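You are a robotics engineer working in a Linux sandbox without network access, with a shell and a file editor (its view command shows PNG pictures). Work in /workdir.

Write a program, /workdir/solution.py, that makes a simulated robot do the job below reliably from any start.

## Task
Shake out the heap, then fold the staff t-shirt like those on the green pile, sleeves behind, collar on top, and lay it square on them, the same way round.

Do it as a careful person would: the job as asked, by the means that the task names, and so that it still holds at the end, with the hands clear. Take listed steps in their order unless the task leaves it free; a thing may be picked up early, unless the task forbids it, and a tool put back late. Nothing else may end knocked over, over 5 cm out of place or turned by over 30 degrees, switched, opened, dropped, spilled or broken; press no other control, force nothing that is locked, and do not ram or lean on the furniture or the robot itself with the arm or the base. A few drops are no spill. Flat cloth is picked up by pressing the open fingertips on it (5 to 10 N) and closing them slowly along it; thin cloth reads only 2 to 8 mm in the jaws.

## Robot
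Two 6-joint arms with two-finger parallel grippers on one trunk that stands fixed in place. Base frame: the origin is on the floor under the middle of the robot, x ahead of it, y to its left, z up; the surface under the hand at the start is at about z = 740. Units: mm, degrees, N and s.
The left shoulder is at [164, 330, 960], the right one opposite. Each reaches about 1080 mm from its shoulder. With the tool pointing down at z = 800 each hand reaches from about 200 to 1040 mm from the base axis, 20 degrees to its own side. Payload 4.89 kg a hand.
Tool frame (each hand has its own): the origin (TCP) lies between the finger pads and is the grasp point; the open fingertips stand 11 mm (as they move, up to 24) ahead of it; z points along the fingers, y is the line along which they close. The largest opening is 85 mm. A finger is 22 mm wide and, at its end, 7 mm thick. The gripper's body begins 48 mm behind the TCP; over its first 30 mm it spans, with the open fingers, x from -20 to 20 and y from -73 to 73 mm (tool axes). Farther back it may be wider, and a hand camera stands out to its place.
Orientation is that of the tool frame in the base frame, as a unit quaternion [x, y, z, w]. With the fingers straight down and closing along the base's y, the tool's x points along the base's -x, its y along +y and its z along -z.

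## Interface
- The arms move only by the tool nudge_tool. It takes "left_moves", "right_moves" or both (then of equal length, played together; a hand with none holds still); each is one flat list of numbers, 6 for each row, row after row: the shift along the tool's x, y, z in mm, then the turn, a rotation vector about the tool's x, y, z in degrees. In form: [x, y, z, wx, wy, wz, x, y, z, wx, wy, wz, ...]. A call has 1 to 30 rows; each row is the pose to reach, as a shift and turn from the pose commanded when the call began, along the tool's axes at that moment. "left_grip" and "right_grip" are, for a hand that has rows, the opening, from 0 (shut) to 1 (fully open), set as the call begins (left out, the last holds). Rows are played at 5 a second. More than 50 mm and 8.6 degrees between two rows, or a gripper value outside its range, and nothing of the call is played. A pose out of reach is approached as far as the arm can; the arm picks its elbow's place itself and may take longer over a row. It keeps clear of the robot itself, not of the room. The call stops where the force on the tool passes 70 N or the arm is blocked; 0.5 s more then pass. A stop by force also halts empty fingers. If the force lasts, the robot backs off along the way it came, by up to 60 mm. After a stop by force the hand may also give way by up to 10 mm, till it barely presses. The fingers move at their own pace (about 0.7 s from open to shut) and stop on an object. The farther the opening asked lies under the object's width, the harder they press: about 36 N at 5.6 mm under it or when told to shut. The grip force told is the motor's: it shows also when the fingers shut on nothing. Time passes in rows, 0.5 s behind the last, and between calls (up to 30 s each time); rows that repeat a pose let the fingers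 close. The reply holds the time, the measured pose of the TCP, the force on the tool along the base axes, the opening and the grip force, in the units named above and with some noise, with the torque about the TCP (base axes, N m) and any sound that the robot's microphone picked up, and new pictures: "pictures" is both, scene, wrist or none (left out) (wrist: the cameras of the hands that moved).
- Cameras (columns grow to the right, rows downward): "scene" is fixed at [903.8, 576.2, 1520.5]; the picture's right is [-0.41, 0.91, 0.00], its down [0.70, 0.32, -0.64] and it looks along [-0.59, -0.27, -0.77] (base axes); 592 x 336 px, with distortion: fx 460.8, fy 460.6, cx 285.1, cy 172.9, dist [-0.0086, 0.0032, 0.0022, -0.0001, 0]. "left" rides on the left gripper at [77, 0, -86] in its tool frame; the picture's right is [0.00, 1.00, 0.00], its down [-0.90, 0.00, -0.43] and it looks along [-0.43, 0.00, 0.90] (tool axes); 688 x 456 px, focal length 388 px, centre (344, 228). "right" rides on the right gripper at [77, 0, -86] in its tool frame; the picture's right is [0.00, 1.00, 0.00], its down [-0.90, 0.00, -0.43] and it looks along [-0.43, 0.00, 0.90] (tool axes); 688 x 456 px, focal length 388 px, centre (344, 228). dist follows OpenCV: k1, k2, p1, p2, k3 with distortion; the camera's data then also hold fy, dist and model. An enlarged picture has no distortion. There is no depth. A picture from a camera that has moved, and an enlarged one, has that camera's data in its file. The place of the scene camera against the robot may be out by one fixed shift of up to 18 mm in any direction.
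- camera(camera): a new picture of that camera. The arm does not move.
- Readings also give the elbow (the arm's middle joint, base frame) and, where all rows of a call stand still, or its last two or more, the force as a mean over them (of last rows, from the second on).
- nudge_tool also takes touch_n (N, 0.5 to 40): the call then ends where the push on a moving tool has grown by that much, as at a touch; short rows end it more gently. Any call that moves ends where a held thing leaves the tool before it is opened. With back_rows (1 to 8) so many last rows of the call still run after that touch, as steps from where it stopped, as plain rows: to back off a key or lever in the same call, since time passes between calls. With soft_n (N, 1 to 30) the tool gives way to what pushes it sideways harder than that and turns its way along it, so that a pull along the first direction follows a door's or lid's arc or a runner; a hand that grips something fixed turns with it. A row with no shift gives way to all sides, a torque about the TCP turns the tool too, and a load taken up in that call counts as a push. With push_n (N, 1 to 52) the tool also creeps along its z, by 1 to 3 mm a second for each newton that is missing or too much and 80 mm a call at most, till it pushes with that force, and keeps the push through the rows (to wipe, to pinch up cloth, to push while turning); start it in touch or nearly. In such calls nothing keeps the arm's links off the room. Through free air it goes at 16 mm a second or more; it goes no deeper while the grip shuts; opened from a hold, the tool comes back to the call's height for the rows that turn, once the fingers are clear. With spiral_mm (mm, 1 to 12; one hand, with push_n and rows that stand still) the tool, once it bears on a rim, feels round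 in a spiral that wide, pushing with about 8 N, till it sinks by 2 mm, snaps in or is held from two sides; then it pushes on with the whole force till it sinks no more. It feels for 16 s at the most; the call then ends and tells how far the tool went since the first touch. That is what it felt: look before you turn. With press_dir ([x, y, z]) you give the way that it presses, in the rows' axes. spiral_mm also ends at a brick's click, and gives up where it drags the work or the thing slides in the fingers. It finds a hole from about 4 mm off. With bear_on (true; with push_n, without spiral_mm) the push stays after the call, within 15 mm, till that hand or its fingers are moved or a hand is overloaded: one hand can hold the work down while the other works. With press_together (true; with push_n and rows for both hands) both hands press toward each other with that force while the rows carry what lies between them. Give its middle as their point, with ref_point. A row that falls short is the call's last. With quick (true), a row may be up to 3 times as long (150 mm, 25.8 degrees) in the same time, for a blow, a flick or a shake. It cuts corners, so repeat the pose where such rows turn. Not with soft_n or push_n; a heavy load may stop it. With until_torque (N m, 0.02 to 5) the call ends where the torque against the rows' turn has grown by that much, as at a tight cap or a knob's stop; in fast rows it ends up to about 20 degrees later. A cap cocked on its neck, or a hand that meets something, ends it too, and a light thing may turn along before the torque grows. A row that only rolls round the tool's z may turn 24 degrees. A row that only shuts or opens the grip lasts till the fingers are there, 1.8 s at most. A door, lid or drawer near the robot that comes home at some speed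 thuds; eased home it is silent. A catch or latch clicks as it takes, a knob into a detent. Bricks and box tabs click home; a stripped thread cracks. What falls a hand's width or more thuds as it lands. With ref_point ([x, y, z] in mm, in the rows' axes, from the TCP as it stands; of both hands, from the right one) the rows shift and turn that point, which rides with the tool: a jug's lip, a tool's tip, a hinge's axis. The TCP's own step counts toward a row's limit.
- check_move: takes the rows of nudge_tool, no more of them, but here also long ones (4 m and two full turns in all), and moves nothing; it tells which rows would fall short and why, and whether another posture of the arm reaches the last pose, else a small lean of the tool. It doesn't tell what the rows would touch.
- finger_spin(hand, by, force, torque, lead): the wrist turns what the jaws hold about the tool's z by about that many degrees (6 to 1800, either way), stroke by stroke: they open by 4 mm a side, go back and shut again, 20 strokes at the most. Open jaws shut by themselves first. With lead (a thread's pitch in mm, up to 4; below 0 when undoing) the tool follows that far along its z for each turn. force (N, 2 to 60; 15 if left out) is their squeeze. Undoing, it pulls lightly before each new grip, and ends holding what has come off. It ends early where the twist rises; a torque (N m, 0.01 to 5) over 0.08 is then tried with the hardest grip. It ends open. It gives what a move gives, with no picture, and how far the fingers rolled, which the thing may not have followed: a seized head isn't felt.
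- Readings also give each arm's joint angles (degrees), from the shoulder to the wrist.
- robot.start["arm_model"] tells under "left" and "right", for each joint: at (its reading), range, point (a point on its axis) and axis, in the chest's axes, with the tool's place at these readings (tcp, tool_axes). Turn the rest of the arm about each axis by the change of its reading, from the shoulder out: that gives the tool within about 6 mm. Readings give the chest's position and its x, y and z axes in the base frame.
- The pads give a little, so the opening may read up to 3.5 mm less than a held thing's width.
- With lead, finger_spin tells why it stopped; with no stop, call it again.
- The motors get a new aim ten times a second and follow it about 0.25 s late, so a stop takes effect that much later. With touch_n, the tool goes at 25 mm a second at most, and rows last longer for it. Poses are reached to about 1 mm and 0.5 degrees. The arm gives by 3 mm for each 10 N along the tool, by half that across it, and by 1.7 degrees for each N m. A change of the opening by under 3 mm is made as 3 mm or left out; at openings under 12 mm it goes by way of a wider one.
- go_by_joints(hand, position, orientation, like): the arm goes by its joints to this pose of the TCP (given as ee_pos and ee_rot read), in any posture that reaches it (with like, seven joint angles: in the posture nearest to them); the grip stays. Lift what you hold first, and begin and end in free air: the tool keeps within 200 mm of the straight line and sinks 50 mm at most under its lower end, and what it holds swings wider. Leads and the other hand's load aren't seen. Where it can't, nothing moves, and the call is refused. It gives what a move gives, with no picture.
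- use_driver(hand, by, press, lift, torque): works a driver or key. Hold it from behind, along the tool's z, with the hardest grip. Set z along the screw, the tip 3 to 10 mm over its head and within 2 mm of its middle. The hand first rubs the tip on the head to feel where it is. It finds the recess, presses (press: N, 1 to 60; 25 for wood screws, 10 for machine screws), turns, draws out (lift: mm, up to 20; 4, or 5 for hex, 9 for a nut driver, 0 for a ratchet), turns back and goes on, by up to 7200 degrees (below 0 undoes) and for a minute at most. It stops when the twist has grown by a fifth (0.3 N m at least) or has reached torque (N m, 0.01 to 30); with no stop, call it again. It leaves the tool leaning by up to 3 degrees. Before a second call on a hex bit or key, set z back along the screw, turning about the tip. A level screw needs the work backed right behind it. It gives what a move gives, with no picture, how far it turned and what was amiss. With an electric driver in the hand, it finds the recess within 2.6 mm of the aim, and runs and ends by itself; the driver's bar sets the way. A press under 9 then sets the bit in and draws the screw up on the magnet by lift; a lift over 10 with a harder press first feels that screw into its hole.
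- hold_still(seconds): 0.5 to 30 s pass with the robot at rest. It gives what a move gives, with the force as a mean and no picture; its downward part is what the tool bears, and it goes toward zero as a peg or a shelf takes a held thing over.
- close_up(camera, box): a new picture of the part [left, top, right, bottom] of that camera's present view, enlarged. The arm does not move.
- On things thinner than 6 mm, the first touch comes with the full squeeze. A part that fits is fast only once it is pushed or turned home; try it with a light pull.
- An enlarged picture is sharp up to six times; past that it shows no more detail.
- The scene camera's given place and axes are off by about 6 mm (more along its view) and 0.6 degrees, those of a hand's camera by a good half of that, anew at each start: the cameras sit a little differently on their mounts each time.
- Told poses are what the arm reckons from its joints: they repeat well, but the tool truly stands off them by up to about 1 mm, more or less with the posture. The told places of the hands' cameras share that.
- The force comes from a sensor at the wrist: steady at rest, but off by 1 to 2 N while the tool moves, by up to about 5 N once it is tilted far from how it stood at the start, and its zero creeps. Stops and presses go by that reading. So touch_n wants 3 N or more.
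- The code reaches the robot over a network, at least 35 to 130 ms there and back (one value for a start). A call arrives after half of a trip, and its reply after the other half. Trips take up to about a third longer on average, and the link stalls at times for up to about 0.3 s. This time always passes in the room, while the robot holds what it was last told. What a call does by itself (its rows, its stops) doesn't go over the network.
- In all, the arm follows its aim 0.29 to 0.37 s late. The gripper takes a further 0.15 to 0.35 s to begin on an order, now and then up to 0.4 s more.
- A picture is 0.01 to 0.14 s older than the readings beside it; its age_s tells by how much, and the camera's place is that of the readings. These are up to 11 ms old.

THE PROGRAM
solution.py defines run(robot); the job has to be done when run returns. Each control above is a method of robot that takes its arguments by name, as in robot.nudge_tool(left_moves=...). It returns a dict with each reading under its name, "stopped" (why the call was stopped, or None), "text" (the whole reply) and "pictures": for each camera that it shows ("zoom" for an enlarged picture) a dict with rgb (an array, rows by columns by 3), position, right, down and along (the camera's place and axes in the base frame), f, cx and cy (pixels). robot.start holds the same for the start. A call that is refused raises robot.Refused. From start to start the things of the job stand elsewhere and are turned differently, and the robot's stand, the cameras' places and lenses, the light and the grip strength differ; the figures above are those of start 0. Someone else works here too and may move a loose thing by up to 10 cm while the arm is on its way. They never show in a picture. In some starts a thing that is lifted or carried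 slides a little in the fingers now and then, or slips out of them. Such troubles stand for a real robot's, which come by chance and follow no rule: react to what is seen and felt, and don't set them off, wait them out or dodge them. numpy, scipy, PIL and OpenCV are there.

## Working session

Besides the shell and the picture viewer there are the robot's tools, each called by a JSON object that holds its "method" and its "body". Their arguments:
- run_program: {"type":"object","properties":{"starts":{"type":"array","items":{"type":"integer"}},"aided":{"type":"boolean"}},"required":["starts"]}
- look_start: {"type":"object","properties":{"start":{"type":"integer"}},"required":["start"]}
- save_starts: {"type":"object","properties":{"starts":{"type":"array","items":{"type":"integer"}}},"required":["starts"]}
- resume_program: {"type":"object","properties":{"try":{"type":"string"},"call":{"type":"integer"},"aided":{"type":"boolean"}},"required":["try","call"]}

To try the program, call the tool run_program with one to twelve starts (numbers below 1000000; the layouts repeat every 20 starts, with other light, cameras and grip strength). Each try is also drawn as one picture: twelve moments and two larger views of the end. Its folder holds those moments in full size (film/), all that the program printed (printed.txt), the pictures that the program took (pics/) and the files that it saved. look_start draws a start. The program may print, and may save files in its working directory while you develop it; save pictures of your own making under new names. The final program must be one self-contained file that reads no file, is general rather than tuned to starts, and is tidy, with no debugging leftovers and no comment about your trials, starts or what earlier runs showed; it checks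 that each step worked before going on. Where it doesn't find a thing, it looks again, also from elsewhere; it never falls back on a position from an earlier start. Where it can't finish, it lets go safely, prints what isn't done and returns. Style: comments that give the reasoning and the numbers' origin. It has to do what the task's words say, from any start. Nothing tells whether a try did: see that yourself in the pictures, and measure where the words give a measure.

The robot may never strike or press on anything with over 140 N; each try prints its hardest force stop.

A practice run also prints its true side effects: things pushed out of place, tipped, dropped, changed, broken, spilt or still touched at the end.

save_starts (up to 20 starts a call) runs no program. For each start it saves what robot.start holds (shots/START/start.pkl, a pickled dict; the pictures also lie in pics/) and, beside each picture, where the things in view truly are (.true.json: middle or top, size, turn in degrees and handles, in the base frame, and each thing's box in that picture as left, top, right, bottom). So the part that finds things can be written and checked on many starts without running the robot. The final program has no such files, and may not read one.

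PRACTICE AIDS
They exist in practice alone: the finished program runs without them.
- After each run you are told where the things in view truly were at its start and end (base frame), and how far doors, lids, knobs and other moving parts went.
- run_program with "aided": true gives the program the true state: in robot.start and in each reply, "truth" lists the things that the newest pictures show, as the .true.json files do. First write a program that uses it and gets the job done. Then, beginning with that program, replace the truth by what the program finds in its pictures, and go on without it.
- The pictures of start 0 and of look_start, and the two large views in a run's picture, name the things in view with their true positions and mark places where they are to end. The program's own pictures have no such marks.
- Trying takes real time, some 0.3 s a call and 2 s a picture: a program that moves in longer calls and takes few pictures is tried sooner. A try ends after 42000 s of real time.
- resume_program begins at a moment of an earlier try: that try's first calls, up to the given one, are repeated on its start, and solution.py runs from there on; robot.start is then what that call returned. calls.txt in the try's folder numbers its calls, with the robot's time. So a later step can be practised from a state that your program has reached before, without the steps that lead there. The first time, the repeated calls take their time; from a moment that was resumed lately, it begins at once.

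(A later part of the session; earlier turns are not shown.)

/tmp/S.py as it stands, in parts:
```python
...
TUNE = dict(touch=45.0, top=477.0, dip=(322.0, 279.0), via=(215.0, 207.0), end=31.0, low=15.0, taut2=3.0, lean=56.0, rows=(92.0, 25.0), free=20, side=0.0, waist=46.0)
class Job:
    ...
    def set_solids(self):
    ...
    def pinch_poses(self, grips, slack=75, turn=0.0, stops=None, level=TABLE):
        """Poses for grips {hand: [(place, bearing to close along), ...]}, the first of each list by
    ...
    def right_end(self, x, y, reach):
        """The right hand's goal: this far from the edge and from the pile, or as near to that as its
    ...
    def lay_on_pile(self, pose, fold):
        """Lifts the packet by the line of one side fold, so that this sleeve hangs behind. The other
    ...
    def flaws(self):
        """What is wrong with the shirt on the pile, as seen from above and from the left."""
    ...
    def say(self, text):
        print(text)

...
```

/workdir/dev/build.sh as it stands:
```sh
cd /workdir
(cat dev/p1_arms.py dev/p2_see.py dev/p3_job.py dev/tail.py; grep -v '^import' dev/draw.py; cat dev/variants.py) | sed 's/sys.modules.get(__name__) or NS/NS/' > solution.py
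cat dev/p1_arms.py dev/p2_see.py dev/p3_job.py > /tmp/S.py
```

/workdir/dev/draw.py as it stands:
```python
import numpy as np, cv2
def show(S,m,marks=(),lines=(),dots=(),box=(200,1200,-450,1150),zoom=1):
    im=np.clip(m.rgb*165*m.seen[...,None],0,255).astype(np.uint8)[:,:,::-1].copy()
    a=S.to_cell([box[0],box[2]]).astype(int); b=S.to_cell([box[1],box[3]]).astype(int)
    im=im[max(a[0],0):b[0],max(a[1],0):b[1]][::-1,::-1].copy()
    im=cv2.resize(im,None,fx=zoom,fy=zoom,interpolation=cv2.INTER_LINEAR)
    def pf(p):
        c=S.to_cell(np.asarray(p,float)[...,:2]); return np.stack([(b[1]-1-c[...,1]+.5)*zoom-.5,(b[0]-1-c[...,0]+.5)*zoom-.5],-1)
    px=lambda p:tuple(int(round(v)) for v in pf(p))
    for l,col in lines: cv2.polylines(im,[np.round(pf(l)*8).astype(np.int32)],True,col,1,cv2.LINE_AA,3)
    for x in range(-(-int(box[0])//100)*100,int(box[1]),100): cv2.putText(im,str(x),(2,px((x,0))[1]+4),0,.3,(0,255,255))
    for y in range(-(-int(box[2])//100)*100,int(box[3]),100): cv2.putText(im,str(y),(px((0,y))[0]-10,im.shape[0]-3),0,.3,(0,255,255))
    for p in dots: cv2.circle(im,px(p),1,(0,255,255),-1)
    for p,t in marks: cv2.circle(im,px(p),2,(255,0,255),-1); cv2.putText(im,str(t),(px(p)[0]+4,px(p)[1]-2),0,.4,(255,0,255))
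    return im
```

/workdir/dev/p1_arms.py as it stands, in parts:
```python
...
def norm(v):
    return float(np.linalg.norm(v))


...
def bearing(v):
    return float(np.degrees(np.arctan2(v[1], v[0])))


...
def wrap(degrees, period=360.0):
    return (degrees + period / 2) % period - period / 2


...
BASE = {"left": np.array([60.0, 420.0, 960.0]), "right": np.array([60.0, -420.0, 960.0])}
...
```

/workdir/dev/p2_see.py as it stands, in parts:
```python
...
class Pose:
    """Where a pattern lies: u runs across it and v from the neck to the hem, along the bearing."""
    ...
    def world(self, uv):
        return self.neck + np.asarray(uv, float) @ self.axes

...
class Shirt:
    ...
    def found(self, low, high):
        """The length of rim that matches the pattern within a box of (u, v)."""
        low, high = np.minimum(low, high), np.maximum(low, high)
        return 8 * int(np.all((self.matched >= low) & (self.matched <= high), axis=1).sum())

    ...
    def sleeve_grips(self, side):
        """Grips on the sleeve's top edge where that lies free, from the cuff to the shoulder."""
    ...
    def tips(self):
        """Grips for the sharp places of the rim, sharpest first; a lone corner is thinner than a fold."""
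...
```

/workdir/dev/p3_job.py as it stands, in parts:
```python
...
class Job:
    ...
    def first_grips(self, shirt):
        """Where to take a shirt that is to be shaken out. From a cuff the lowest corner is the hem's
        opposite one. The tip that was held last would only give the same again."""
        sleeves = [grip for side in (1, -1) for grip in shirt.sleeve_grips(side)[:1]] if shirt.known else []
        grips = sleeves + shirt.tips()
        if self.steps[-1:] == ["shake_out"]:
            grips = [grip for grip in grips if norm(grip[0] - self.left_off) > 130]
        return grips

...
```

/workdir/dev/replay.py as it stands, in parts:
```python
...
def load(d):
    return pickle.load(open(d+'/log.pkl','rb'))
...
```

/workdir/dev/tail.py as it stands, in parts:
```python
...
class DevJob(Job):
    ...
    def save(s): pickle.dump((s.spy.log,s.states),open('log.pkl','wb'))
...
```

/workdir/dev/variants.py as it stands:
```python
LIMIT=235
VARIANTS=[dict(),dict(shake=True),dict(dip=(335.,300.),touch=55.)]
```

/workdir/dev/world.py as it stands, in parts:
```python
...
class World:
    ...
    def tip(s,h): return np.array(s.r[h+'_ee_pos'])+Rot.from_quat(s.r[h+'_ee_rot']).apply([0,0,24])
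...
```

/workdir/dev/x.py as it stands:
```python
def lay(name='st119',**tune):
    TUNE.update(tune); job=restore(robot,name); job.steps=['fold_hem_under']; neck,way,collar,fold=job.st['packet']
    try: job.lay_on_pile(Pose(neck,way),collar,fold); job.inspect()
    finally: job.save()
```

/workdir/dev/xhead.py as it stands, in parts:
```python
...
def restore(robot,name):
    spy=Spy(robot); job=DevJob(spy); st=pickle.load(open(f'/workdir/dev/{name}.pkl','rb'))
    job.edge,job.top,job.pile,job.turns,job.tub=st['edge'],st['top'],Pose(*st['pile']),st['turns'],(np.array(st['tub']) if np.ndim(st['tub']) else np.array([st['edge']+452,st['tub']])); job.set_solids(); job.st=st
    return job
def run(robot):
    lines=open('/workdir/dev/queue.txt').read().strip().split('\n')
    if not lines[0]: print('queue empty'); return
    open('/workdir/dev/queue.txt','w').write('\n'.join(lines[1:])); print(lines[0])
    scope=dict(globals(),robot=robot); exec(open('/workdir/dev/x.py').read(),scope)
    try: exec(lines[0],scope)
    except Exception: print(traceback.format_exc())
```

```bash
cd /workdir && cat dev/world.py dev/choose.py dev/replay.py; ls runs
```

```text
"""geometric stand-in: renders a pattern folded along the held line; checks reach, joint 6, gap"""
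import pickle, numpy as np, sys, os, json, glob, cv2, importlib.util, time
from scipy.spatial.transform import Rotation as Rot
sys.path[:0]=['/workdir/dev','/tmp']
import S
from core import gap, extension, heading, wrap, HANDS
X0={0:370,1:420,2:370,3:370,4:320,5:370,6:470,7:270,8:370,9:320,10:370,11:320,12:370,13:470,14:370,15:270,16:370,17:370,18:420,19:320}
TUB={0:17,1:66,2:63,4:17,5:-61,6:44,7:11,9:-6,12:-50,14:-91,15:24,18:9}
GREEN=(62,128,86)
def texture(poly,cupv,front):
    im=np.zeros((800,800,4),np.uint8); cv2.fillPoly(im,[np.round(poly+[400,50]).astype(np.int32)],GREEN+(255,))
    if front:
        c=int(cupv+50); cv2.rectangle(im,(373,c-33),(427,c+24),(240,235,220,255),-1); cv2.rectangle(im,(384,c-15),(416,c+15),(230,170,100,255),-1)
        for u in range(330,470,12): cv2.rectangle(im,(u,c+37),(u+7,c+63),(240,235,220,255),-1)
    return im
TEX={f:texture(S.SHIRT.corners,228,f) for f in (0,1)}; PTEX=texture(S.PILE.corners,229,1)
class World:
    class Refused(Exception): pass
    def __init__(s,start,seed=0):
        s.rng=np.random.default_rng(seed*100+start)
        s.start=pickle.load(open(f'/workdir/shots/{start}/start.pkl','rb')); s.r=dict(s.start); s.r['stopped']=None; s.r['text']=''
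        T=[t for f in glob.glob(f'/workdir/shots/{start}/pics/*.true.json') for t in json.load(open(f))['things']]
        t=max([t for t in T if 'folded' in t['name']],key=lambda t:t['centre'][2]); way=t['yaw']-90
        s.pile=S.Pose(np.array(t['centre'][:2])-170*S.along(way),way); s.x0=X0[start]; s.tub=t['centre'][1]+143+TUB.get(start,30)
        c=np.array([t for t in T if 'staff' in t['name']][0]['centre'][:2])
        s.blob=(np.array([c+(100+25*(k%2))*S.along(45*k) for k in range(8)]),None); s.layers=[]; s.held={}; s.final=None
        s.err={h:(Rot.from_rotvec(s.rng.normal(0,.2,3),degrees=True),s.rng.normal(0,2,3)) for h in HANDS}; s.warn=[]; s.maxlean=0
    def tip(s,h): return np.array(s.r[h+'_ee_pos'])+Rot.from_quat(s.r[h+'_ee_rot']).apply([0,0,24])
    def material(s,p):
        if s.blob is not None:
            if s.blob[1] is not None and np.linalg.norm(p-s.blob[1][0])<70: return s.blob[1][1],s.rng.choice([-1,1])
            return [np.array(q,float) for q in ((0,300),(100,500),(-345,165),(70,15),(225,648))][s.rng.integers(5)],1
        for A,b,cut in s.layers[::-1]:
            uv=np.linalg.solve(A,p-b)
            if cv2.pointPolygonTest(S.SHIRT.corners.astype(np.float32),tuple(map(float,uv)),True)>-8 and (uv-cut[0])@cut[1]>=-18: return uv,-np.sign(np.linalg.det(A))*-1
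        return None
    def far(s,uv):
        C=[np.array(q,float) for q in ((345,165),(-345,165),(225,648),(-225,648))]; return max(C,key=lambda c:np.linalg.norm(c-uv))
    def nudge_tool(s,**k):
        r=dict(s.r); n=0; P={h:[(np.array(r[h+'_ee_pos']),Rot.from_quat(r[h+'_ee_rot']))]*30 for h in HANDS}; r['stopped']=None
        opening=[h for h in s.held if k.get(h+'_grip',0)>0]
        if len(opening)==2:
            L,R=s.tip('left'),s.tip('right'); (a,f),(b,_)=s.held['left'],s.held['right']
            if L[2]>785 and R[1]<s.pile.neck[1]+200 and L[1]<s.pile.neck[1]+200: s.final=(L,R,a,b)
            d=S.unit((L-R)[:2]); e=S.unit(a-b); nw=np.array([-d[1],d[0]]); nm=np.array([-e[1],e[0]])*f
            mid=(L+R)[:2]/2-12*nw; mm=(a+b)/2; s.layers=[]; s.blob=None
            for sg in (-1,1):
                A=np.outer(d,e)+np.outer(nw,nm*sg); s.layers.append((A,mid-A@mm,(mm,nm*sg)))
            if s.final: s.layers=s.layers[1:]
        for h in opening: s.held.pop(h)
        for h in HANDS:
            if h+'_moves' not in k: continue
            M=np.reshape(k[h+'_moves'],(-1,6)); n=len(M); assert 1<=n<=30
            if k.get('touch_n'):
                want=np.linalg.norm(s.held['left'][0]-s.held['right'][0])+8; now=np.linalg.norm(np.subtract(s.r['left_ee_pos'],s.r['right_ee_pos']))
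                step=2*np.linalg.norm(M[0,:3]); n=int(np.clip((want-now)/step,1,n)); M=M[:n]; r['stopped']='touch'
            if k.get('push_n'):
                z=Rot.from_quat(r[h+'_ee_rot']).apply([0,0,1]); r[h+'_ee_pos']=list(r[h+'_ee_pos']+z*(s.tip(h)[2]-743)/-z[2]); s.r=dict(s.r,**{h+'_ee_pos':r[h+'_ee_pos']}); r['t']+=1.4
            if k.get(h+'_grip',1)==0 and h not in s.held and k.get('push_n'):
                m=s.material(s.tip(h)[:2])
                if m is not None: s.held[h]=m
                if s.tip(h)[2]>748: s.warn.append(f'HIGH {s.tip(h)}')
            p0=np.array(r[h+'_ee_pos']); R0=Rot.from_quat(r[h+'_ee_rot']); pp,RR=p0,R0; f=3 if k.get('quick') else 1
            for i,m in enumerate(M):
                p=p0+R0.apply(m[:3]); R=R0*Rot.from_rotvec(m[3:],degrees=True); w=[]
                if np.linalg.norm(p-pp)>50*f or np.degrees((RR.inv()*R).magnitude())>8.6*f: w.append('ROW TOO LONG')
                if extension(h,p,R)>806: w.append(f'REACH {extension(h,p,R):.0f}')
                y=R.apply([0,1,0]); q6=wrap(np.degrees(np.arctan2(y[1],y[0]))-90-heading(h,p-242*R.apply([0,0,1])))
                if abs(q6)>172: w.append(f'Q6 {q6:.0f}')
                if w: s.warn.append(f'{w} {h} {np.round(p)} t{r["t"]:.0f}')
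                pp,RR=p,R; P[h][i]=(p,R)
            r[h+'_ee_pos']=list(pp); r[h+'_ee_rot']=list(RR.as_quat())
            if h+'_grip' in k: r[h+'_grip_width']=3. if h in s.held else 85*k[h+'_grip']
        g=[gap(P['left'][i],P['right'][i]) for i in range(n)]
        if min(g)<22: s.warn.append(f'GAP {min(g):.0f} row {np.argmin(g)}/{n} t{r["t"]:.0f}')
        r['t']+=n/5+.6; s.r=r
        if list(s.held)==['left'] and s.tip('left')[2]<820 and s.tip('left')[1]>s.pile.neck[1]+850 and 'right_moves' in k and n>6 and 'right_grip' not in k:
            uv=s.held['left'][0]; c=s.far(uv); L=np.linalg.norm(c-uv)-30; e=s.tip('left')[:2]; d=-S.along(70); w=S.along(160)
            s.blob=(np.array([e,e+d*L*.6+w*80,e+d*(L+22),e+d*L*.6-w*80]),(e+d*L,c)); s.layers=[]
        return r
    def camera(s,camera):
        if camera=='scene': return dict(s.r,pictures={camera:s.start['pictures'][camera]})
        p=np.array(s.r[camera+'_ee_pos']); R=Rot.from_quat(s.r[camera+'_ee_rot']); ax=np.array([[0,1,0],[-.9,0,-.43],[-.43,0,.9]]); ax=ax/np.linalg.norm(ax,axis=1,keepdims=True)
        told=dict(position=p+R.apply([77,0,-86]),right=R.apply(ax[0]),down=R.apply(ax[1]),along=R.apply(ax[2]),f=388.,cx=344.,cy=228.)
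        E,dp=s.err[camera]; C=p+R.apply(np.array([77,0,-86])+dp); M=np.array([[388,0,344],[0,388,228],[0,0,1]])@(R*E).apply(ax)
        im=np.full((456,688,3),60,np.uint8)
        def paste(tex,A,b,z):
            H=M@np.column_stack([[*A[:,0],0],[*A[:,1],0],S.at(b,z)-C]); w=cv2.warpPerspective(tex,H,(688,456)); a=w[...,3:]/255.
            im[:]=(im*(1-a)+w[...,:3]).clip(0,255)
        def poly(P,z,col):
            lo=P.min(0)-4; t=np.zeros(tuple((np.ptp(P,axis=0)[::-1]/2+6).astype(int))+(4,),np.uint8); cv2.fillPoly(t,[np.round((P-lo)/2).astype(np.int32)],col+(255,)); paste(t,2*np.eye(2),lo,z)
        box=lambda a,b,c,d:np.array([(a,c),(b,c),(b,d),(a,d)],float)
        poly(box(s.x0,s.x0+700,-500,1200),740,(165,165,165)); poly(box(s.x0+430,s.x0+660,s.tub-300,s.tub),840,(235,228,215))
        if s.blob is not None: poly(s.blob[0],745,GREEN)
        A=s.pile.axes.T; paste(PTEX,A,s.pile.neck-A@[400,50],778)
        for A,b,cut in s.layers:
            t=TEX[int(np.linalg.det(A)>0)].copy(); U,V=np.meshgrid(np.arange(800)-400,np.arange(800)-50); t[(U-cut[0][0])*cut[1][0]+(V-cut[0][1])*cut[1][1]<0]=0
            t[A[0,0]*U+A[0,1]*V+b[0]<s.x0-6]=0
            paste(t,A,b-A@[400,50],798 if s.final else 745)
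        return dict(s.r,pictures={camera:dict(told,rgb=im)})
if __name__=='__main__':
    seed=int(sys.argv[1])
    for st in map(int,sys.argv[2:]):
        d=f'/tmp/fk/start{st}'; os.makedirs(d,exist_ok=True); os.chdir(d); [os.remove(f) for f in glob.glob('v*.png')]
        spec=importlib.util.spec_from_file_location('solution','/workdir/solution.py'); m=importlib.util.module_from_spec(spec); spec.loader.exec_module(m); m.LIMIT=400
        w=World(st,seed); t=time.time(); so=sys.stdout; sys.stdout=open('printed.txt','w'); m.run(w); sys.stdout.close(); sys.stdout=so
        out=open('printed.txt').read().split('\n')
        print('==',st,f't={w.r["t"]:.0f} cpu={time.time()-t:.0f}',[l.replace('done: ','') for l in out if l and not l.startswith(('look','{','turns'))])
        if w.final: print('   final',[(w.pile.own(p[:2]).round(),uv.round()) for p,uv in zip(w.final[:2],w.final[2:])])
        for x in w.warn[:8]: print('   ',x)
"""draw which step the present code would choose for each logged look"""
import sys,glob,time; sys.path[:0]=['/workdir/dev','/tmp']
from replay import *
class Chosen(Exception): pass
def choose(j,sh):
    out={}
    def stop(name):
        def f(*a,**k):
            out['name']=name; out['args']=a; raise Chosen()
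        return f
    for n in ('lay_on_pile','fold_hem_under','lay_by_hem','lay_by_side','shake_out'): setattr(j,n,stop(n))
    j.look=lambda:(sh,True); said=[]; j.say=said.append
    try: j.step()
    except Chosen: pass
    marks=[]
    for a in out['args']:
        if isinstance(a,dict): marks+=[(a[h][0][:2],h[0].upper()+'%d'%S.norm(a[h][2])) for h in S.HANDS]
        if isinstance(a,list):
            g=next((g for g in a if j.pinch_poses({'left':[g]})),None)
            if g: marks.append((g[0],'L'))
    return out['name'],marks,said
ims=[]
for d in sys.argv[2:]:
    d,_,ks=d.partition(':'); log,states=load(d); sts=[s for s in states if s['tag']=='look']
    for k in (map(int,ks.split(',')) if ks else range(1,len(sts))):
        st=sts[k]; j=job_at(log,st); views,es=views_at(j,log,st,4); sh=j.shirt_in(views)
        prev=[s for s in states if s['n']<st['n'] and s['tag']=='laid']
        if prev: j.left_off=prev[-1]['now']['left'][0][:2]
        if sh is None or (sh.spread<0.3 and not ks): continue
        t=time.time(); name,marks,said=choose(j,sh); print(d[-3:],k,name,said,'%.1fs'%(time.time()-t))
        im=show(S,sh.chart,marks,[(sh.pose.world(S.SHIRT.corners),(0,0,255))],box=(j.edge-40,j.edge+660,j.side-60,j.side+920))
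        im=cv2.resize(im,(330,236)); cv2.putText(im,f'{d[-3:]}:{k} {name}',(25,14),0,.5,(0,255,255)); ims.append(im)
while len(ims)%6: ims.append(0*ims[0])
cv2.imwrite(sys.argv[1],np.vstack([np.hstack(ims[i:i+6]) for i in range(0,len(ims),6)]))
"""rebuild Job and Shirt of the k-th 'look' of a log.pkl (with the present code in /tmp/S.py)"""
import pickle, sys, numpy as np, cv2
sys.path[:0]=['/tmp','/workdir/dev']
import S
from draw import show
class R:
    start=pickle.load(open('/workdir/shots/0/start.pkl','rb'))
def pic(e): return dict(e[3],rgb=cv2.imdecode(e[4],1))
def load(d):
    return pickle.load(open(d+'/log.pkl','rb'))
def job_at(log,st):
    j=S.Job(R); j.edge=st['edge']; j.top=st['top']; j.pile=S.Pose(*st['pile']); j.turns=st['turns']; j.steps=list(st['steps']); j.arms.now=st['now']
    for h in S.HANDS:
        e=[e for e in log if e[1]==h][0]
        if hasattr(j,'whites'): j.whites[h]=S.View(pic(e)).white
    j.tub=np.array(st['tub']) if np.ndim(st['tub']) else np.array([st['edge']+430,st['tub']]); j.set_solids(); j.left_off=st['now']['left'][0][:2]
    return j
def views_at(j,log,st,count):
    es=[e for e in log if e[2]<=st['n'] and e[0]==''][-count:]
    return [S.View(pic(e),j.turns[e[1]],*([j.whites[e[1]]] if hasattr(j,'whites') else [])) for e in es],es
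def look(d,k,count=4):
    log,states=load(d); st=[s for s in states if s['tag']=='look'][k]; j=job_at(log,st); views,es=views_at(j,log,st,count)
    return j,j.shirt_in(views),es
002_start1
003_start0
004_start1
004_start14
004_start6
004_start7
005_start0
005_start1
005_start6
005_start7
006_start0
006_start1
006_start12
006_start14
006_start15
006_start18
006_start2
006_start4
006_start5
006_start6
006_start7
006_start9
009_start0
010_start0
011_start0
012_start0
013_start0
014_start100
014_start101
014_start103
014_start106
014_start107
014_start108
014_start110
014_start113
014_start114
014_start115
014_start117
014_start119
015_start119
016_start119
017_start119
018_start119
019_start119
020_start119
```

```bash
cd /workdir && python - <<'E'
import re
s=open('dev/p3_job.py').read()
s=s.replace('''        sleeves = [grip for side in (1, -1) for grip in shirt.sleeve_grips(side)[:1]] if shirt.known else []
        grips = sleeves + shirt.tips()
''','''        free = {side: shirt.found((side * 250, 60), (side * 400, 310)) for side in (1, -1)}
        grips = [grip for side in sorted(free, key=free.get, reverse=True) if shirt.known and free[side] >= 120
                 for grip in shirt.sleeve_grips(side)[:1]] + shirt.tips()
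''')
open('dev/p3_job.py','w').write(s)
E
sh dev/build.sh; python dev/choose.py /tmp/c.png runs/014_start103:2,5 runs/014_start114:2,4 runs/014_start115:4,5 runs/014_start117:4,5 runs/014_start113:2 runs/014_start106:5,2,3
```

```text
103 2 shake_out [] 0.1s
103 5 shake_out [] 0.1s
114 2 shake_out [] 0.2s
114 4 shake_out [] 0.1s
115 4 shake_out [] 0.0s
115 5 shake_out [] 0.0s
117 4 shake_out [] 0.1s
117 5 shake_out [] 0.2s
113 2 shake_out [] 0.2s
106 5 lay_by_hem ['waist: widths [np.float64(238.0), np.float64(232.0)]'] 0.1s
106 2 lay_by_hem [] 0.1s
106 3 fold_hem_under ['waist: widths [np.float64(228.0), np.float64(230.0)]'] 0.0s
```

View /tmp/c.png

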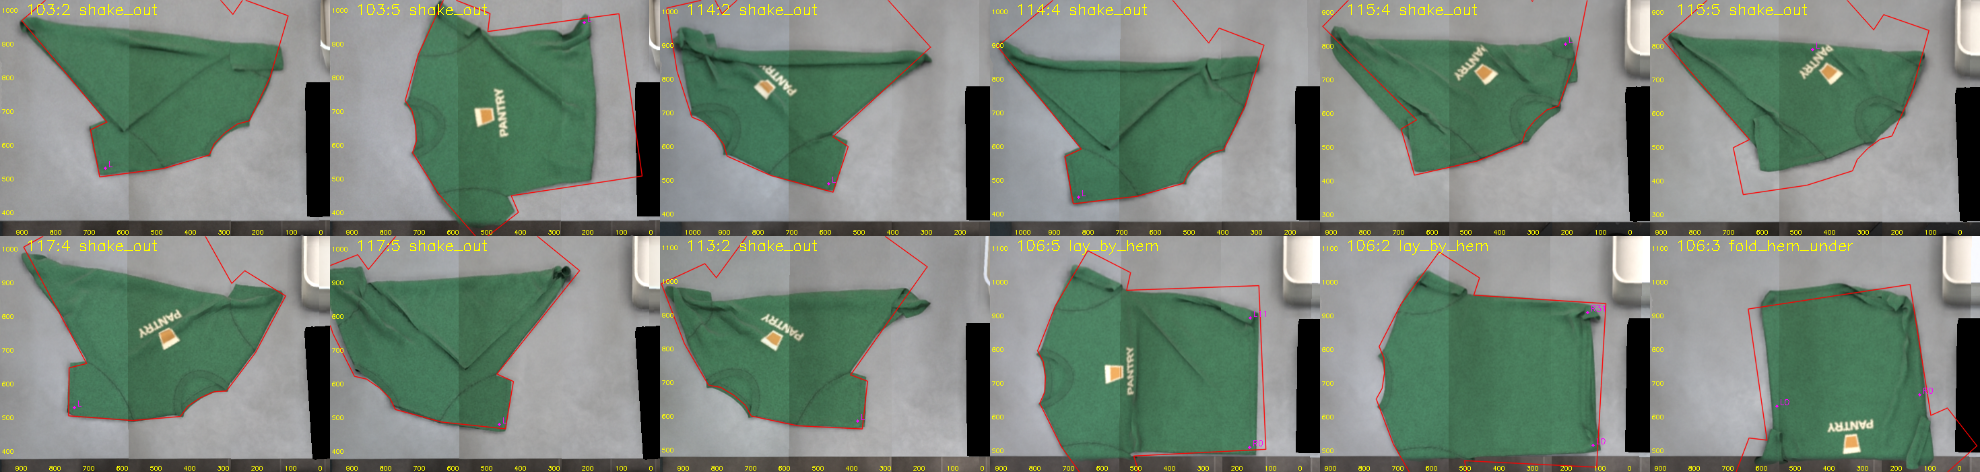

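```bash
cd /workdir && python - <<'E'
s=open('dev/world.py').read()
s=s.replace("""            if k.get('touch_n'):
""","""            if k.get('touch_n') and not s.held:
                z=s.tip(h)[2]; i=[i for i,m in enumerate(M) if z-m[2]<=779]
                if i: n=i[0]+1; M=M[:n]; r['stopped']='touch'
            elif k.get('touch_n'):
""")
open('dev/world.py','w').write(s)
open('dev/variants.py','w').write("LIMIT=300\nVARIANTS=[dict(),dict(side=20.),dict(side=-15.)]\n")
open('dev/x.py','w').write('''def lay(name='st119',**tune):
    TUNE.update(tune); job=restore(robot,name); job.steps=['fold_hem_under']; neck,way,collar,fold=job.st['packet']
    try: job.lay_on_pile(Pose(neck,way),fold); job.say(str(job.flaws()))
    finally: job.save()
''')
E
sh dev/build.sh; (python dev/world.py 1 0 1 2 3 4 5 6 7 8 9 > /tmp/w1.txt 2>&1 &  python dev/world.py 1 10 11 12 13 14 15 16 17 18 19 > /tmp/w2.txt 2>&1; wait); cat /tmp/w1.txt /tmp/w2.txt; python -c "
import pickle; print(pickle.load(open('dev/st119.pkl','rb')))"
```

```text
== 0 t=336 cpu=15 ['shake_out', 'lay_by_side', 'lay_by_hem', 'waist: widths [np.float64(248.0), np.float64(244.0)]', 'fold_hem_under', 'packet: fold 355, skew -0.7, waviness 0.0, covers 1.00, collar 400', 'order 1 fault 0 leaning 2 end [array([ -0., -42.]), array([  1., -56.])] off [0, 0]', 'order -1 fault 1 leaning 2 end [array([  1., -56.]), array([ -0., -42.])] off [15, -15]', 'lay_on_pile', 'final: u -386..133 v -173..224 beyond 246 shift [-24.   2.] turn -0.4', 'flaws: [\'it overhangs the pile by 246 mm\', "it lies 24 mm off the pile\'s middle"]', 'shake_out', 'shake_out', 'Setback: a pinch came up empty', 'Setback: a pinch came up empty', 'Setback: a pinch came up empty', 'Setback: a pinch came up empty', 'Setback: a pinch came up empty', 'Setback: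 a pinch came up empty', 'Setback: a pinch came up empty']
   final [(array([109., 328.]), array([145., 329.])), (array([109.,  87.]), array([144.,  91.]))]
== 1 t=400 cpu=15 ['shake_out', 'shake_out', 'lay_by_side', 'waist: widths [np.float64(248.0), np.float64(194.0)]', 'lay_by_hem', 'waist: widths [np.float64(248.0), np.float64(244.0)]', 'fold_hem_under', 'packet: fold 354, skew -0.7, waviness 0.0, covers 1.00, collar 400', 'order 1 fault 1 leaning 0 end [array([  1., -56.]), array([  1., -56.])] off [0, 0]', 'lay_on_pile', 'final: u -134..317 v -160..218 beyond 177 shift [0. 7.] turn -0.7', "flaws: ['it overhangs the pile by 177 mm']", 'shake_out', 'shake_out', 'Setback: a pinch came up empty', 'Setback: a pinch came up empty', 'Setback: a pinch came up empty', 'Setback: a pinch came up empty', 'shake_out', 'Setback: a pinch came up empty', 'time up']
   final [(array([109.,  87.]), array([144.,  93.])), (array([109., 327.]), array([146., 330.]))]
    ['REACH 808'] right [889. 193. 818.] t136
    ['REACH 808'] right [889. 193. 820.] t141
    ['REACH 808'] right [889. 193. 821.] t141
    ['REACH 807'] right [889. 193. 830.] t141
    ['REACH 806'] right [889. 193. 838.] t141
    ['Q6 -172'] left [714.   5. 807.] t187
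    ['Q6 -173'] left [714.  14. 807.] t187
    ['Q6 -174'] left [714.  24. 807.] t187
== 2 t=403 cpu=15 ['shake_out', 'shake_out', 'lay_by_side', 'waist: widths [np.float64(248.0), np.float64(246.0)]', 'lay_by_hem', 'waist: widths [np.float64(248.0), np.float64(244.0)]', 'fold_hem_under', 'packet: fold 356, skew -0.3, waviness 0.9, covers 1.00, collar 400', 'order 1 fault 1 leaning 0 end [array([  1., -56.]), array([  1., -56.])] off [0, 0]', 'lay_on_pile', 'final: u -132..316 v -158..221 beyond 176 shift [-0.  6.] turn -0.9', "flaws: ['it overhangs the pile by 176 mm']", 'shake_out', 'shake_out', 'Setback: a pinch came up empty', 'Setback: a pinch came up empty', 'Setback: a pinch came up empty', 'shake_out', 'Setback: a pinch came up empty', 'time up']
   final [(array([108.,  86.]), array([144.,  92.])), (array([109., 328.]), array([145., 331.]))]
    ['Q6 -173'] left [670.  15. 807.] t171
== 3 t=402 cpu=15 ['shake_out', 'shake_out', 'lay_by_side', 'waist: widths [np.float64(246.0), np.float64(230.0)]', 'lay_by_hem', 'waist: widths [np.float64(250.0), np.float64(244.0)]', 'fold_hem_under', 'packet: fold 354, skew -0.6, waviness 1.0, covers 1.00, collar 400', 'order 1 fault 0 leaning 2 end [array([ -0., -42.]), array([  1., -56.])] off [0, 0]', 'order -1 fault 0 leaning 2 end [array([  1., -56.]), array([ -0., -42.])] off [15, -15]', 'lay_on_pile', 'final: u -390..135 v -172..225 beyond 250 shift [-24.   3.] turn -0.8', 'flaws: [\'it overhangs the pile by 250 mm\', "it lies 24 mm off the pile\'s middle"]', 'shake_out', 'shake_out', 'Setback: a pinch came up empty', 'Setback: a pinch came up empty', 'Setback: a pinch came up empty', 'shake_out', 'Setback: a pinch came up empty', 'time up']
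   final [(array([109., 326.]), array([145., 327.])), (array([108.,  87.]), array([144.,  91.]))]
== 4 t=405 cpu=16 ['shake_out', 'lay_by_side', 'lay_by_hem', 'waist: widths [np.float64(248.0), np.float64(244.0)]', 'fold_hem_under', 'packet: fold 354, skew -0.7, waviness 0.9, covers 1.00, collar 408', 'order 1 fault 0 leaning 1 end [array([  3., -56.]), array([ -0., -42.])] off [0, 0]', 'lay_on_pile', 'final: u -134..319 v -159..216 beyond 179 shift [0. 7.] turn -0.6', "flaws: ['it overhangs the pile by 179 mm']", 'shake_out', 'shake_out', 'Setback: a pinch came up empty', 'Setback: a pinch came up empty', 'Setback: a pinch came up empty', 'shake_out', 'Setback: a pinch came up empty', 'shake_out', 'shake_out', 'time up']
   final [(array([109.,  87.]), array([144.,  91.])), (array([109., 327.]), array([145., 328.]))]
    ['Q6 -172'] left [617.  39. 806.] t136
    ['Q6 -173'] left [617.  48. 806.] t136
    ['Q6 -174'] left [616.  57. 806.] t136
    ['Q6 -175'] left [616.  67. 806.] t136
== 5 t=403 cpu=17 ['shake_out', 'lay_by_side', 'lay_by_hem', 'waist: widths [np.float64(248.0), np.float64(244.0)]', 'fold_hem_under', 'packet: fold 355, skew -0.5, waviness 0.8, covers 1.00, collar 400', 'order 1 fault 0 leaning 2 end [array([ -0., -42.]), array([  1., -56.])] off [0, 0]', 'order -1 fault 0 leaning 2 end [array([  1., -56.]), array([ -0., -42.])] off [15, -15]', 'lay_on_pile', 'final: u -385..133 v -173..211 beyond 245 shift [-23.   1.] turn -0.4', 'flaws: [\'it overhangs the pile by 245 mm\', "it lies 23 mm off the pile\'s middle"]', 'shake_out', 'Setback: a pinch came up empty', 'Setback: a pinch came up empty', 'Setback: a pinch came up empty', 'shake_out', 'shake_out', 'Setback: a pinch came up empty', 'Setback: a pinch came up empty', 'Setback: a pinch came up empty',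 'Setback: a pinch came up empty', 'time up']
   final [(array([109., 329.]), array([145., 329.])), (array([110.,  87.]), array([144.,  92.]))]
== 6 t=402 cpu=16 ['shake_out', 'lay_by_side', 'lay_by_hem', 'waist: widths [np.float64(248.0), np.float64(244.0)]', 'fold_hem_under', 'packet: fold 354, skew -0.4, waviness 0.0, covers 1.00, collar 400', 'order 1 fault 2 leaning 2 end [array([ -0., -42.]), array([ -0., -56.])] off [0, 15]', 'order -1 fault 0 leaning 6 end [array([ -0., -56.]), array([ -0., -30.])] off [15, -15]', 'lay_on_pile', 'final: u -392..134 v -174..222 beyond 252 shift [-24.   3.] turn -0.7', 'flaws: [\'it overhangs the pile by 252 mm\', "it lies 24 mm off the pile\'s middle"]', 'shake_out', 'Setback: a pinch came up empty', 'Setback: a pinch came up empty', 'shake_out', 'shake_out', 'Setback: a pinch came up empty', 'shake_out', 'shake_out', 'time up']
   final [(array([109., 326.]), array([145., 327.])), (array([109.,  87.]), array([145.,  91.]))]
    ['REACH 807'] right [768.  27. 812.] t148
    ['REACH 813'] right [768.  36. 812.] t148
    ['REACH 819'] right [768.  46. 812.] t148
    ['REACH 808'] left [1018.  824.  762.] t222
    ['REACH 808'] left [1018.  824.  762.] t222
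    ['REACH 808'] left [1018.  824.  762.] t222
    ['REACH 808'] left [1018.  824.  762.] t222
    ['REACH 808'] left [1018.  824.  762.] t222
== 7 t=324 cpu=14 ['shake_out', 'lay_by_side', 'lay_by_hem', 'waist: widths [np.float64(248.0), np.float64(244.0)]', 'fold_hem_under', 'packet: fold 353, skew -0.9, waviness 0.0, covers 1.00, collar 400', 'order 1 fault 0 leaning 0 end [array([  2., -56.]), array([  2., -56.])] off [0, 0]', 'lay_on_pile', 'final: u -134..323 v -161..226 beyond 183 shift [1. 8.] turn -0.5', "flaws: ['it overhangs the pile by 183 mm']", 'shake_out', 'shake_out', 'Setback: a pinch came up empty', 'Setback: a pinch came up empty', 'Setback: a pinch came up empty', 'Setback: a pinch came up empty', 'Setback: a pinch came up empty', 'Setback: a pinch came up empty', 'Setback: a pinch came up empty']
   final [(array([108.,  86.]), array([143.,  90.])), (array([109., 325.]), array([145., 326.]))]
== 8 t=402 cpu=15 ['shake_out', 'lay_by_side', 'lay_by_hem', 'waist: widths [np.float64(248.0), np.float64(242.0)]', 'fold_hem_under', 'packet: fold 357, skew -1.0, waviness 0.0, covers 1.00, collar 392', 'order 1 fault 3 leaning 0 end [array([  0., -56.]), array([  0., -56.])] off [0, 0]', 'lay_on_pile', 'final: u -135..320 v -160..228 beyond 180 shift [0. 7.] turn -0.7', "flaws: ['it overhangs the pile by 180 mm']", 'shake_out', 'Setback: a pinch came up empty', 'Setback: a pinch came up empty', 'Setback: a pinch came up empty', 'shake_out', 'shake_out', 'Setback: a pinch came up empty', 'Setback: a pinch came up empty', 'Setback: a pinch came up empty', 'time up']
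   final [(array([109.,  85.]), array([144.,  91.])), (array([109., 328.]), array([146., 331.]))]
    ['Q6 -172'] left [677.  -1. 803.] t150
    ['Q6 -173'] left [677.   9. 803.] t150
    ['Q6 -174'] left [677.  18. 803.] t150
    ['Q6 -175'] left [677.  28. 803.] t150
    ['Q6 -175'] left [677.  37. 803.] t150
    ['REACH 807'] left [949. 947. 762.] t236
    ['REACH 807'] left [949. 947. 762.] t236
    ['REACH 807'] left [949. 947. 762.] t236
== 9 t=401 cpu=16 ['shake_out', 'lay_by_side', 'lay_by_hem', 'waist: widths [np.float64(248.0), np.float64(242.0)]', 'fold_hem_under', 'packet: fold 355, skew -1.0, waviness 0.0, covers 1.00, collar 408', 'order 1 fault 1 leaning 0 end [array([  1., -56.]), array([  1., -56.])] off [0, 0]', 'lay_on_pile', 'final: u -134..316 v -159..207 beyond 176 shift [-0.  6.] turn -1.4', "flaws: ['it overhangs the pile by 176 mm']", 'shake_out', 'shake_out', 'Setback: a pinch came up empty', 'Setback: a pinch came up empty', 'Setback: a pinch came up empty', 'Setback: a pinch came up empty', 'shake_out', 'Setback: a pinch came up empty', 'Setback: a pinch came up empty', 'Setback: a pinch came up empty', 'time up']
   final [(array([109.,  87.]), array([144.,  91.])), (array([109., 328.]), array([146., 329.]))]
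    ['Q6 -172'] left [603.  21. 807.] t135
    ['Q6 -173'] left [603.  30. 807.] t135
    ['Q6 -174'] left [603.  39. 807.] t135
    ['REACH 812'] right [549. 511. 761.] t328
    ['REACH 812'] right [549. 511. 761.] t328
    ['REACH 812'] right [549. 511. 761.] t328
    ['REACH 812'] right [549. 511. 761.] t328
    ['REACH 812'] right [549. 511. 761.] t328
== 10 t=401 cpu=17 ['shake_out', 'shake_out', 'lay_by_side', 'waist: widths [np.float64(248.0), np.float64(234.0)]', 'lay_by_hem', 'waist: widths [np.float64(248.0), np.float64(242.0)]', 'fold_hem_under', 'packet: fold 354, skew -1.0, waviness 0.6, covers 1.00, collar 400', 'order 1 fault 0 leaning 1 end [array([  5., -56.]), array([ -0., -42.])] off [0, 0]', 'lay_on_pile', 'final: u -134..318 v -160..209 beyond 178 shift [1. 7.] turn -0.7', "flaws: ['it overhangs the pile by 178 mm']", 'shake_out', 'shake_out', 'Setback: a pinch came up empty', 'Setback: a pinch came up empty', 'Setback: a pinch came up empty', 'Setback: a pinch came up empty', 'shake_out', 'Setback: a pinch came up empty', 'Setback: a pinch came up empty', 'time up']
   final [(array([109.,  87.]), array([144.,  94.])), (array([109., 327.]), array([146., 330.]))]
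    ['REACH 809'] right [879. 205. 818.] t119
    ['REACH 809'] right [879. 205. 820.] t123
    ['REACH 809'] right [879. 205. 821.] t123
    ['REACH 808'] right [879. 205. 830.] t123
    ['REACH 807'] right [879. 205. 838.] t123
    ['Q6 -173'] left [650.  67. 806.] t169
    ['Q6 -174'] left [649.  76. 806.] t169
    ['Q6 -175'] left [649.  86. 806.] t169
== 11 t=402 cpu=16 ['shake_out', 'lay_by_side', 'lay_by_hem', 'waist: widths [np.float64(248.0), np.float64(242.0)]', 'fold_hem_under', 'packet: fold 357, skew -0.7, waviness 0.0, covers 1.00, collar 408', 'order 1 fault 0 leaning 1 end [array([  5., -56.]), array([ -0., -42.])] off [0, 0]', 'lay_on_pile', 'final: u -133..318 v -159..208 beyond 178 shift [1. 7.] turn -0.8', "flaws: ['it overhangs the pile by 178 mm']", 'shake_out', 'shake_out', 'Setback: a pinch came up empty', 'Setback: a pinch came up empty', 'Setback: a pinch came up empty', 'Setback: a pinch came up empty', 'shake_out', 'Setback: a pinch came up empty', 'shake_out', 'time up']
   final [(array([108.,  84.]), array([144.,  92.])), (array([109., 327.]), array([146., 332.]))]
== 12 t=350 cpu=16 ['shake_out', 'shake_out', 'lay_by_side', 'waist: widths [np.float64(248.0), np.float64(246.0)]', 'lay_by_hem', 'waist: widths [np.float64(248.0), np.float64(244.0)]', 'fold_hem_under', 'packet: fold 356, skew -0.5, waviness 0.9, covers 1.00, collar 400', 'order 1 fault 1 leaning 0 end [array([ -0., -56.]), array([  2., -56.])] off [0, 0]', 'order -1 fault 1 leaning 0 end [array([  2., -56.]), array([  2., -56.])] off [15, -15]', 'lay_on_pile', 'final: u -390..135 v -176..229 beyond 250 shift [-24.   0.] turn -0.5', 'flaws: [\'it overhangs the pile by 250 mm\', "it lies 24 mm off the pile\'s middle"]', 'shake_out', 'shake_out', 'lay_by_side', 'Setback: the shirt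 is not to be seen', 'Setback: the shirt is not to be seen', 'Setback: the shirt is not to be seen', 'Setback: the shirt is not to be seen', 'Setback: the shirt is not to be seen', 'Setback: the shirt is not to be seen', 'Setback: the shirt is not to be seen']
   final [(array([109., 328.]), array([145., 331.])), (array([109.,  86.]), array([144.,  92.]))]
    ['REACH 812'] right [664.  46. 803.] t171
    ['REACH 819'] right [664.  56. 803.] t171
    ['REACH 827'] right [663.  65. 803.] t171
    ['REACH 834'] right [663.  74. 803.] t171
== 13 t=401 cpu=16 ['shake_out', 'lay_by_side', 'lay_by_hem', 'waist: widths [np.float64(246.0), np.float64(242.0)]', 'fold_hem_under', 'packet: fold 357, skew -0.9, waviness 0.8, covers 1.00, collar 400', 'order -1 fault 2 leaning 8 end [array([  1., -56.]), array([ -0., -20.])] off [15, -15]', 'lay_on_pile', 'final: u -390..135 v -176..215 beyond 250 shift [-23.  -0.] turn -0.7', 'flaws: [\'it overhangs the pile by 250 mm\', "it lies 23 mm off the pile\'s middle"]', 'shake_out', 'Setback: a pinch came up empty', 'Setback: a pinch came up empty', 'shake_out', 'shake_out', 'Setback: a pinch came up empty', 'Setback: a pinch came up empty', 'Setback: a pinch came up empty', 'shake_out', 'time up']
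   final [(array([109., 328.]), array([145., 332.])), (array([108.,  85.]), array([144.,  92.]))]
    ['REACH 806'] right [758.  79. 814.] t135
== 14 t=401 cpu=21 ['shake_out', 'lay_by_side', 'lay_by_hem', 'waist: widths [np.float64(248.0), np.float64(244.0)]', 'fold_hem_under', 'packet: fold 354, skew -1.0, waviness 0.7, covers 1.00, collar 400', 'Setback: the packet is out of reach', 'packet: fold 354, skew -1.0, waviness 0.7, covers 1.00, collar 400', 'Setback: the packet is out of reach', 'packet: fold 354, skew -1.0, waviness 0.7, covers 1.00, collar 400', 'Setback: the packet is out of reach', 'shake_out', 'lay_by_side', 'lay_by_hem', 'waist: widths [np.float64(248.0), np.float64(244.0)]', 'fold_hem_under', 'packet: fold 354, skew -1.1, waviness 0.8, covers 1.00, collar 408', 'Setback: the packet is out of reach', 'packet: fold 354, skew -1.1, waviness 0.8, covers 1.00, collar 408', 'Setback: the packet is out of reach', 'packet: fold 354, skew -1.1, waviness 0.8, covers 1.00, collar 408', 'Setback: the packet is out of reach', 'shake_out', 'lay_by_side', 'lay_by_hem', 'waist: widths [np.float64(248.0), np.float64(244.0)]', 'fold_hem_under', 'packet: fold 354, skew -1.2, waviness 0.7, covers 1.00, collar 400', 'Setback: the packet is out of reach', 'packet: fold 354, skew -1.1, waviness 0.7, covers 1.00, collar 400', 'Setback: the packet is out of reach', 'packet: fold 354, skew -1.2, waviness 0.7, covers 1.00, collar 400', 'Setback: the packet is out of reach', 'time up']
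    GAP -15 row 2/19 t84
    GAP 13 row 0/17 t217
== 15 t=400 cpu=17 ['shake_out', 'shake_out', 'lay_by_side', 'waist: widths [np.float64(246.0), np.float64(244.0)]', 'lay_by_hem', 'waist: widths [np.float64(248.0), np.float64(246.0)]', 'fold_hem_under', 'packet: fold 353, skew -0.4, waviness 0.0, covers 1.00, collar 408', 'order 1 fault 0 leaning 1 end [array([  3., -56.]), array([ -0., -42.])] off [0, 0]', 'lay_on_pile', 'final: u -134..318 v -159..211 beyond 178 shift [0. 7.] turn -0.8', "flaws: ['it overhangs the pile by 178 mm']", 'shake_out', 'Setback: a pinch came up empty', 'Setback: a pinch came up empty', 'Setback: a pinch came up empty', 'shake_out', 'shake_out', 'Setback: a pinch came up empty', 'Setback: a pinch came up empty', 'Setback: a pinch came up empty', 'time up']
   final [(array([109.,  87.]), array([144.,  90.])), (array([109., 326.]), array([145., 326.]))]
    ['Q6 -172'] left [554.  42. 805.] t172
    ['Q6 -173'] left [553.  52. 805.] t172
== 16 t=403 cpu=16 ['shake_out', 'shake_out', 'lay_by_side', 'waist: widths [np.float64(248.0), np.float64(248.0)]', 'lay_by_hem', 'waist: widths [np.float64(248.0), np.float64(244.0)]', 'fold_hem_under', 'packet: fold 357, skew -0.5, waviness 0.9, covers 1.00, collar 400', 'order 1 fault 2 leaning 2 end [array([ -0., -42.]), array([ -0., -56.])] off [0, 0]', 'order -1 fault 0 leaning 2 end [array([ -0., -56.]), array([ -0., -42.])] off [15, -15]', 'lay_on_pile', 'final: u -391..135 v -177..226 beyond 251 shift [-25.   0.] turn -0.8', 'flaws: [\'it overhangs the pile by 251 mm\', "it lies 25 mm off the pile\'s middle"]', 'shake_out', 'shake_out', 'Setback: a pinch came up empty', 'Setback: a pinch came up empty', 'Setback: a pinch came up empty', 'Setback: a pinch came up empty', 'shake_out', 'Setback: a pinch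 came up empty', 'time up']
   final [(array([109., 327.]), array([145., 331.])), (array([108.,  84.]), array([144.,  92.]))]
== 17 t=402 cpu=16 ['shake_out', 'shake_out', 'lay_by_side', 'waist: widths [np.float64(246.0), np.float64(226.0)]', 'lay_by_hem', 'waist: widths [np.float64(248.0), np.float64(246.0)]', 'fold_hem_under', 'packet: fold 352, skew -0.9, waviness 0.7, covers 1.00, collar 408', 'order 1 fault 0 leaning 1 end [array([  4., -56.]), array([ -0., -42.])] off [0, 0]', 'lay_on_pile', 'final: u -134..319 v -160..208 beyond 179 shift [1. 7.] turn -0.8', "flaws: ['it overhangs the pile by 179 mm']", 'shake_out', 'shake_out', 'Setback: a pinch came up empty', 'Setback: a pinch came up empty', 'Setback: a pinch came up empty', 'Setback: a pinch came up empty', 'shake_out', 'Setback: a pinch came up empty', 'time up']
   final [(array([108.,  87.]), array([144.,  93.])), (array([109., 326.]), array([146., 329.]))]
    ['REACH 811'] right [888. 199. 818.] t120
    ['REACH 811'] right [888. 199. 820.] t124
    ['REACH 811'] right [888. 199. 821.] t124
    ['REACH 810'] right [888. 199. 830.] t124
    ['REACH 809'] right [888. 199. 838.] t124
    ['Q6 -173'] left [651.  52. 806.] t170
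    ['Q6 -174'] left [650.  62. 806.] t170
    ['Q6 -175'] left [650.  71. 806.] t170
== 18 t=401 cpu=16 ['shake_out', 'lay_by_side', 'lay_by_hem', 'waist: widths [np.float64(248.0), np.float64(244.0)]', 'fold_hem_under', 'packet: fold 356, skew -0.8, waviness 0.9, covers 1.00, collar 408', 'order 1 fault 2 leaning 1 end [array([  5., -56.]), array([ -0., -42.])] off [0, 0]', 'lay_on_pile', 'final: u -133..317 v -159..209 beyond 177 shift [1. 7.] turn -0.8', "flaws: ['it overhangs the pile by 177 mm']", 'shake_out', 'Setback: a pinch came up empty', 'Setback: a pinch came up empty', 'shake_out', 'shake_out', 'Setback: a pinch came up empty', 'Setback: a pinch came up empty', 'Setback: a pinch came up empty', 'shake_out', 'Setback: a pinch came up empty', 'time up']
   final [(array([109.,  87.]), array([145.,  98.])), (array([109., 329.]), array([146., 335.]))]
    ['Q6 -173'] left [699.  62. 807.] t135
== 19 t=402 cpu=15 ['shake_out', 'lay_by_side', 'lay_by_hem', 'waist: widths [np.float64(248.0), np.float64(244.0)]', 'fold_hem_under', 'packet: fold 355, skew -0.9, waviness 0.0, covers 1.00, collar 408', 'order 1 fault 2 leaning 0 end [array([  1., -56.]), array([  1., -56.])] off [0, 0]', 'lay_on_pile', 'final: u -133..318 v -160..211 beyond 178 shift [0. 7.] turn -0.9', "flaws: ['it overhangs the pile by 178 mm']", 'shake_out', 'Setback: a pinch came up empty', 'Setback: a pinch came up empty', 'Setback: a pinch came up empty', 'shake_out', 'shake_out', 'Setback: a pinch came up empty', 'Setback: a pinch came up empty', 'Setback: a pinch came up empty', 'shake_out', 'time up']
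   final [(array([109.,  86.]), array([144.,  91.])), (array([109., 327.]), array([146., 329.]))]
{'edge': 319.9504950495049, 'top': 779.0, 'pile': (array([ 697.78577299, -171.52042434]), -179.794691333629), 'turns': {'left': array([ 0.34020708,  0.33825844, -0.04433317]), 'right': array([ 0.52294393,  0.20868072, -0.02905387])}, 'tub': np.float64(16.0), 'packet': (array([347.32162962, 337.97257632]), -0.044660680026966104, np.float64(-5.385566399887007), np.float64(365.1708866705281))}
```

```bash
cd /workdir && cat > /tmp/l.py <<'E'
import sys; sys.path[:0]=['/workdir/dev','/tmp']
import world, S, numpy as np
for st in range(20):
    w=world.World(st); j=S.Job(w); j.edge=w.x0; j.pile=w.pile; j.tub=np.array([w.x0+430,w.tub]); j.top=779; j.set_solids()
    e=j.right_end(375,130,S.PINCH_REACH+15); p=e+(-35,81)
    # farthest x at which the wide pinch works
    ok=None
    for x in range(375,200,-5):
        far=np.array([j.edge+x-35,j.side+130+81]); near=far-(235,0); good=[]
        for l,r in ((far,near),(near,far)):
            first=90+S.wrap(S.bearing(l-r)-90); order=1 if l is near else -1
            last=90+S.wrap(j.pile.way+90+90*order-90); centre=j.pile.world((0,171))+(0,140)
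            good.append(bool(j.pinch_poses({"left":[(l,first+90)],"right":[(r,first+90)]},15,last-first,{h:centre+np.outer((0,300),(0,-1)) for h in S.HANDS})))
        if any(good): ok=(x,good,round(S.norm(far-S.BASE['right'][:2]))); break
    print(st,w.x0,'side',round(j.side),'way %.1f'%j.pile.way,'end',(e-(j.edge,j.side)).round(),'reach',round(S.norm(p-S.BASE['right'][:2])),ok)
E
python /tmp/l.py
```

```text
0 370 side 51 way -179.0 end [375. 130.] reach 942 (375, [True, True], 942)
1 420 side -2 way -179.0 end [375. 130.] reach 941 (375, [False, True], 941)
2 370 side -19 way -179.0 end [375. 130.] reach 893 (375, [False, True], 893)
3 370 side 51 way -179.0 end [375. 130.] reach 942 (375, [True, True], 942)
4 320 side 34 way -177.0 end [375. 130.] reach 896 (375, [False, True], 896)
5 370 side 51 way -179.0 end [375. 130.] reach 942 (375, [True, True], 942)
6 470 side 18 way -180.0 end [375. 130.] reach 992 (375, [True, True], 992)
7 270 side -76 way -178.0 end [375. 130.] reach 781 (375, [False, True], 781)
8 370 side 1 way -180.0 end [375. 130.] reach 907 (375, [False, True], 907)
9 320 side 4 way -179.0 end [375. 130.] reach 874 (375, [False, True], 874)
10 370 side 55 way -175.0 end [375. 130.] reach 945 (375, [False, True], 945)
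11 320 side 21 way -175.0 end [375. 130.] reach 886 (375, [False, True], 886)
12 370 side 41 way -178.0 end [375. 130.] reach 935 (375, [True, True], 935)
13 470 side 56 way -179.0 end [375. 130.] reach 1017 (375, [True, True], 1017)
14 370 side 179 way -179.0 end [370. 130.] reach 1036 (335, [False, True], 1014)
15 270 side 19 way -177.0 end [375. 130.] reach 852 (375, [False, True], 852)
16 370 side 32 way -180.0 end [375. 130.] reach 928 (375, [True, True], 928)
17 370 side 49 way -176.0 end [375. 130.] reach 941 (375, [False, True], 941)
18 420 side 31 way -175.0 end [375. 130.] reach 963 (375, [False, True], 963)
19 320 side -25 way -179.0 end [375. 130.] reach 853 (375, [False, True], 853)
```

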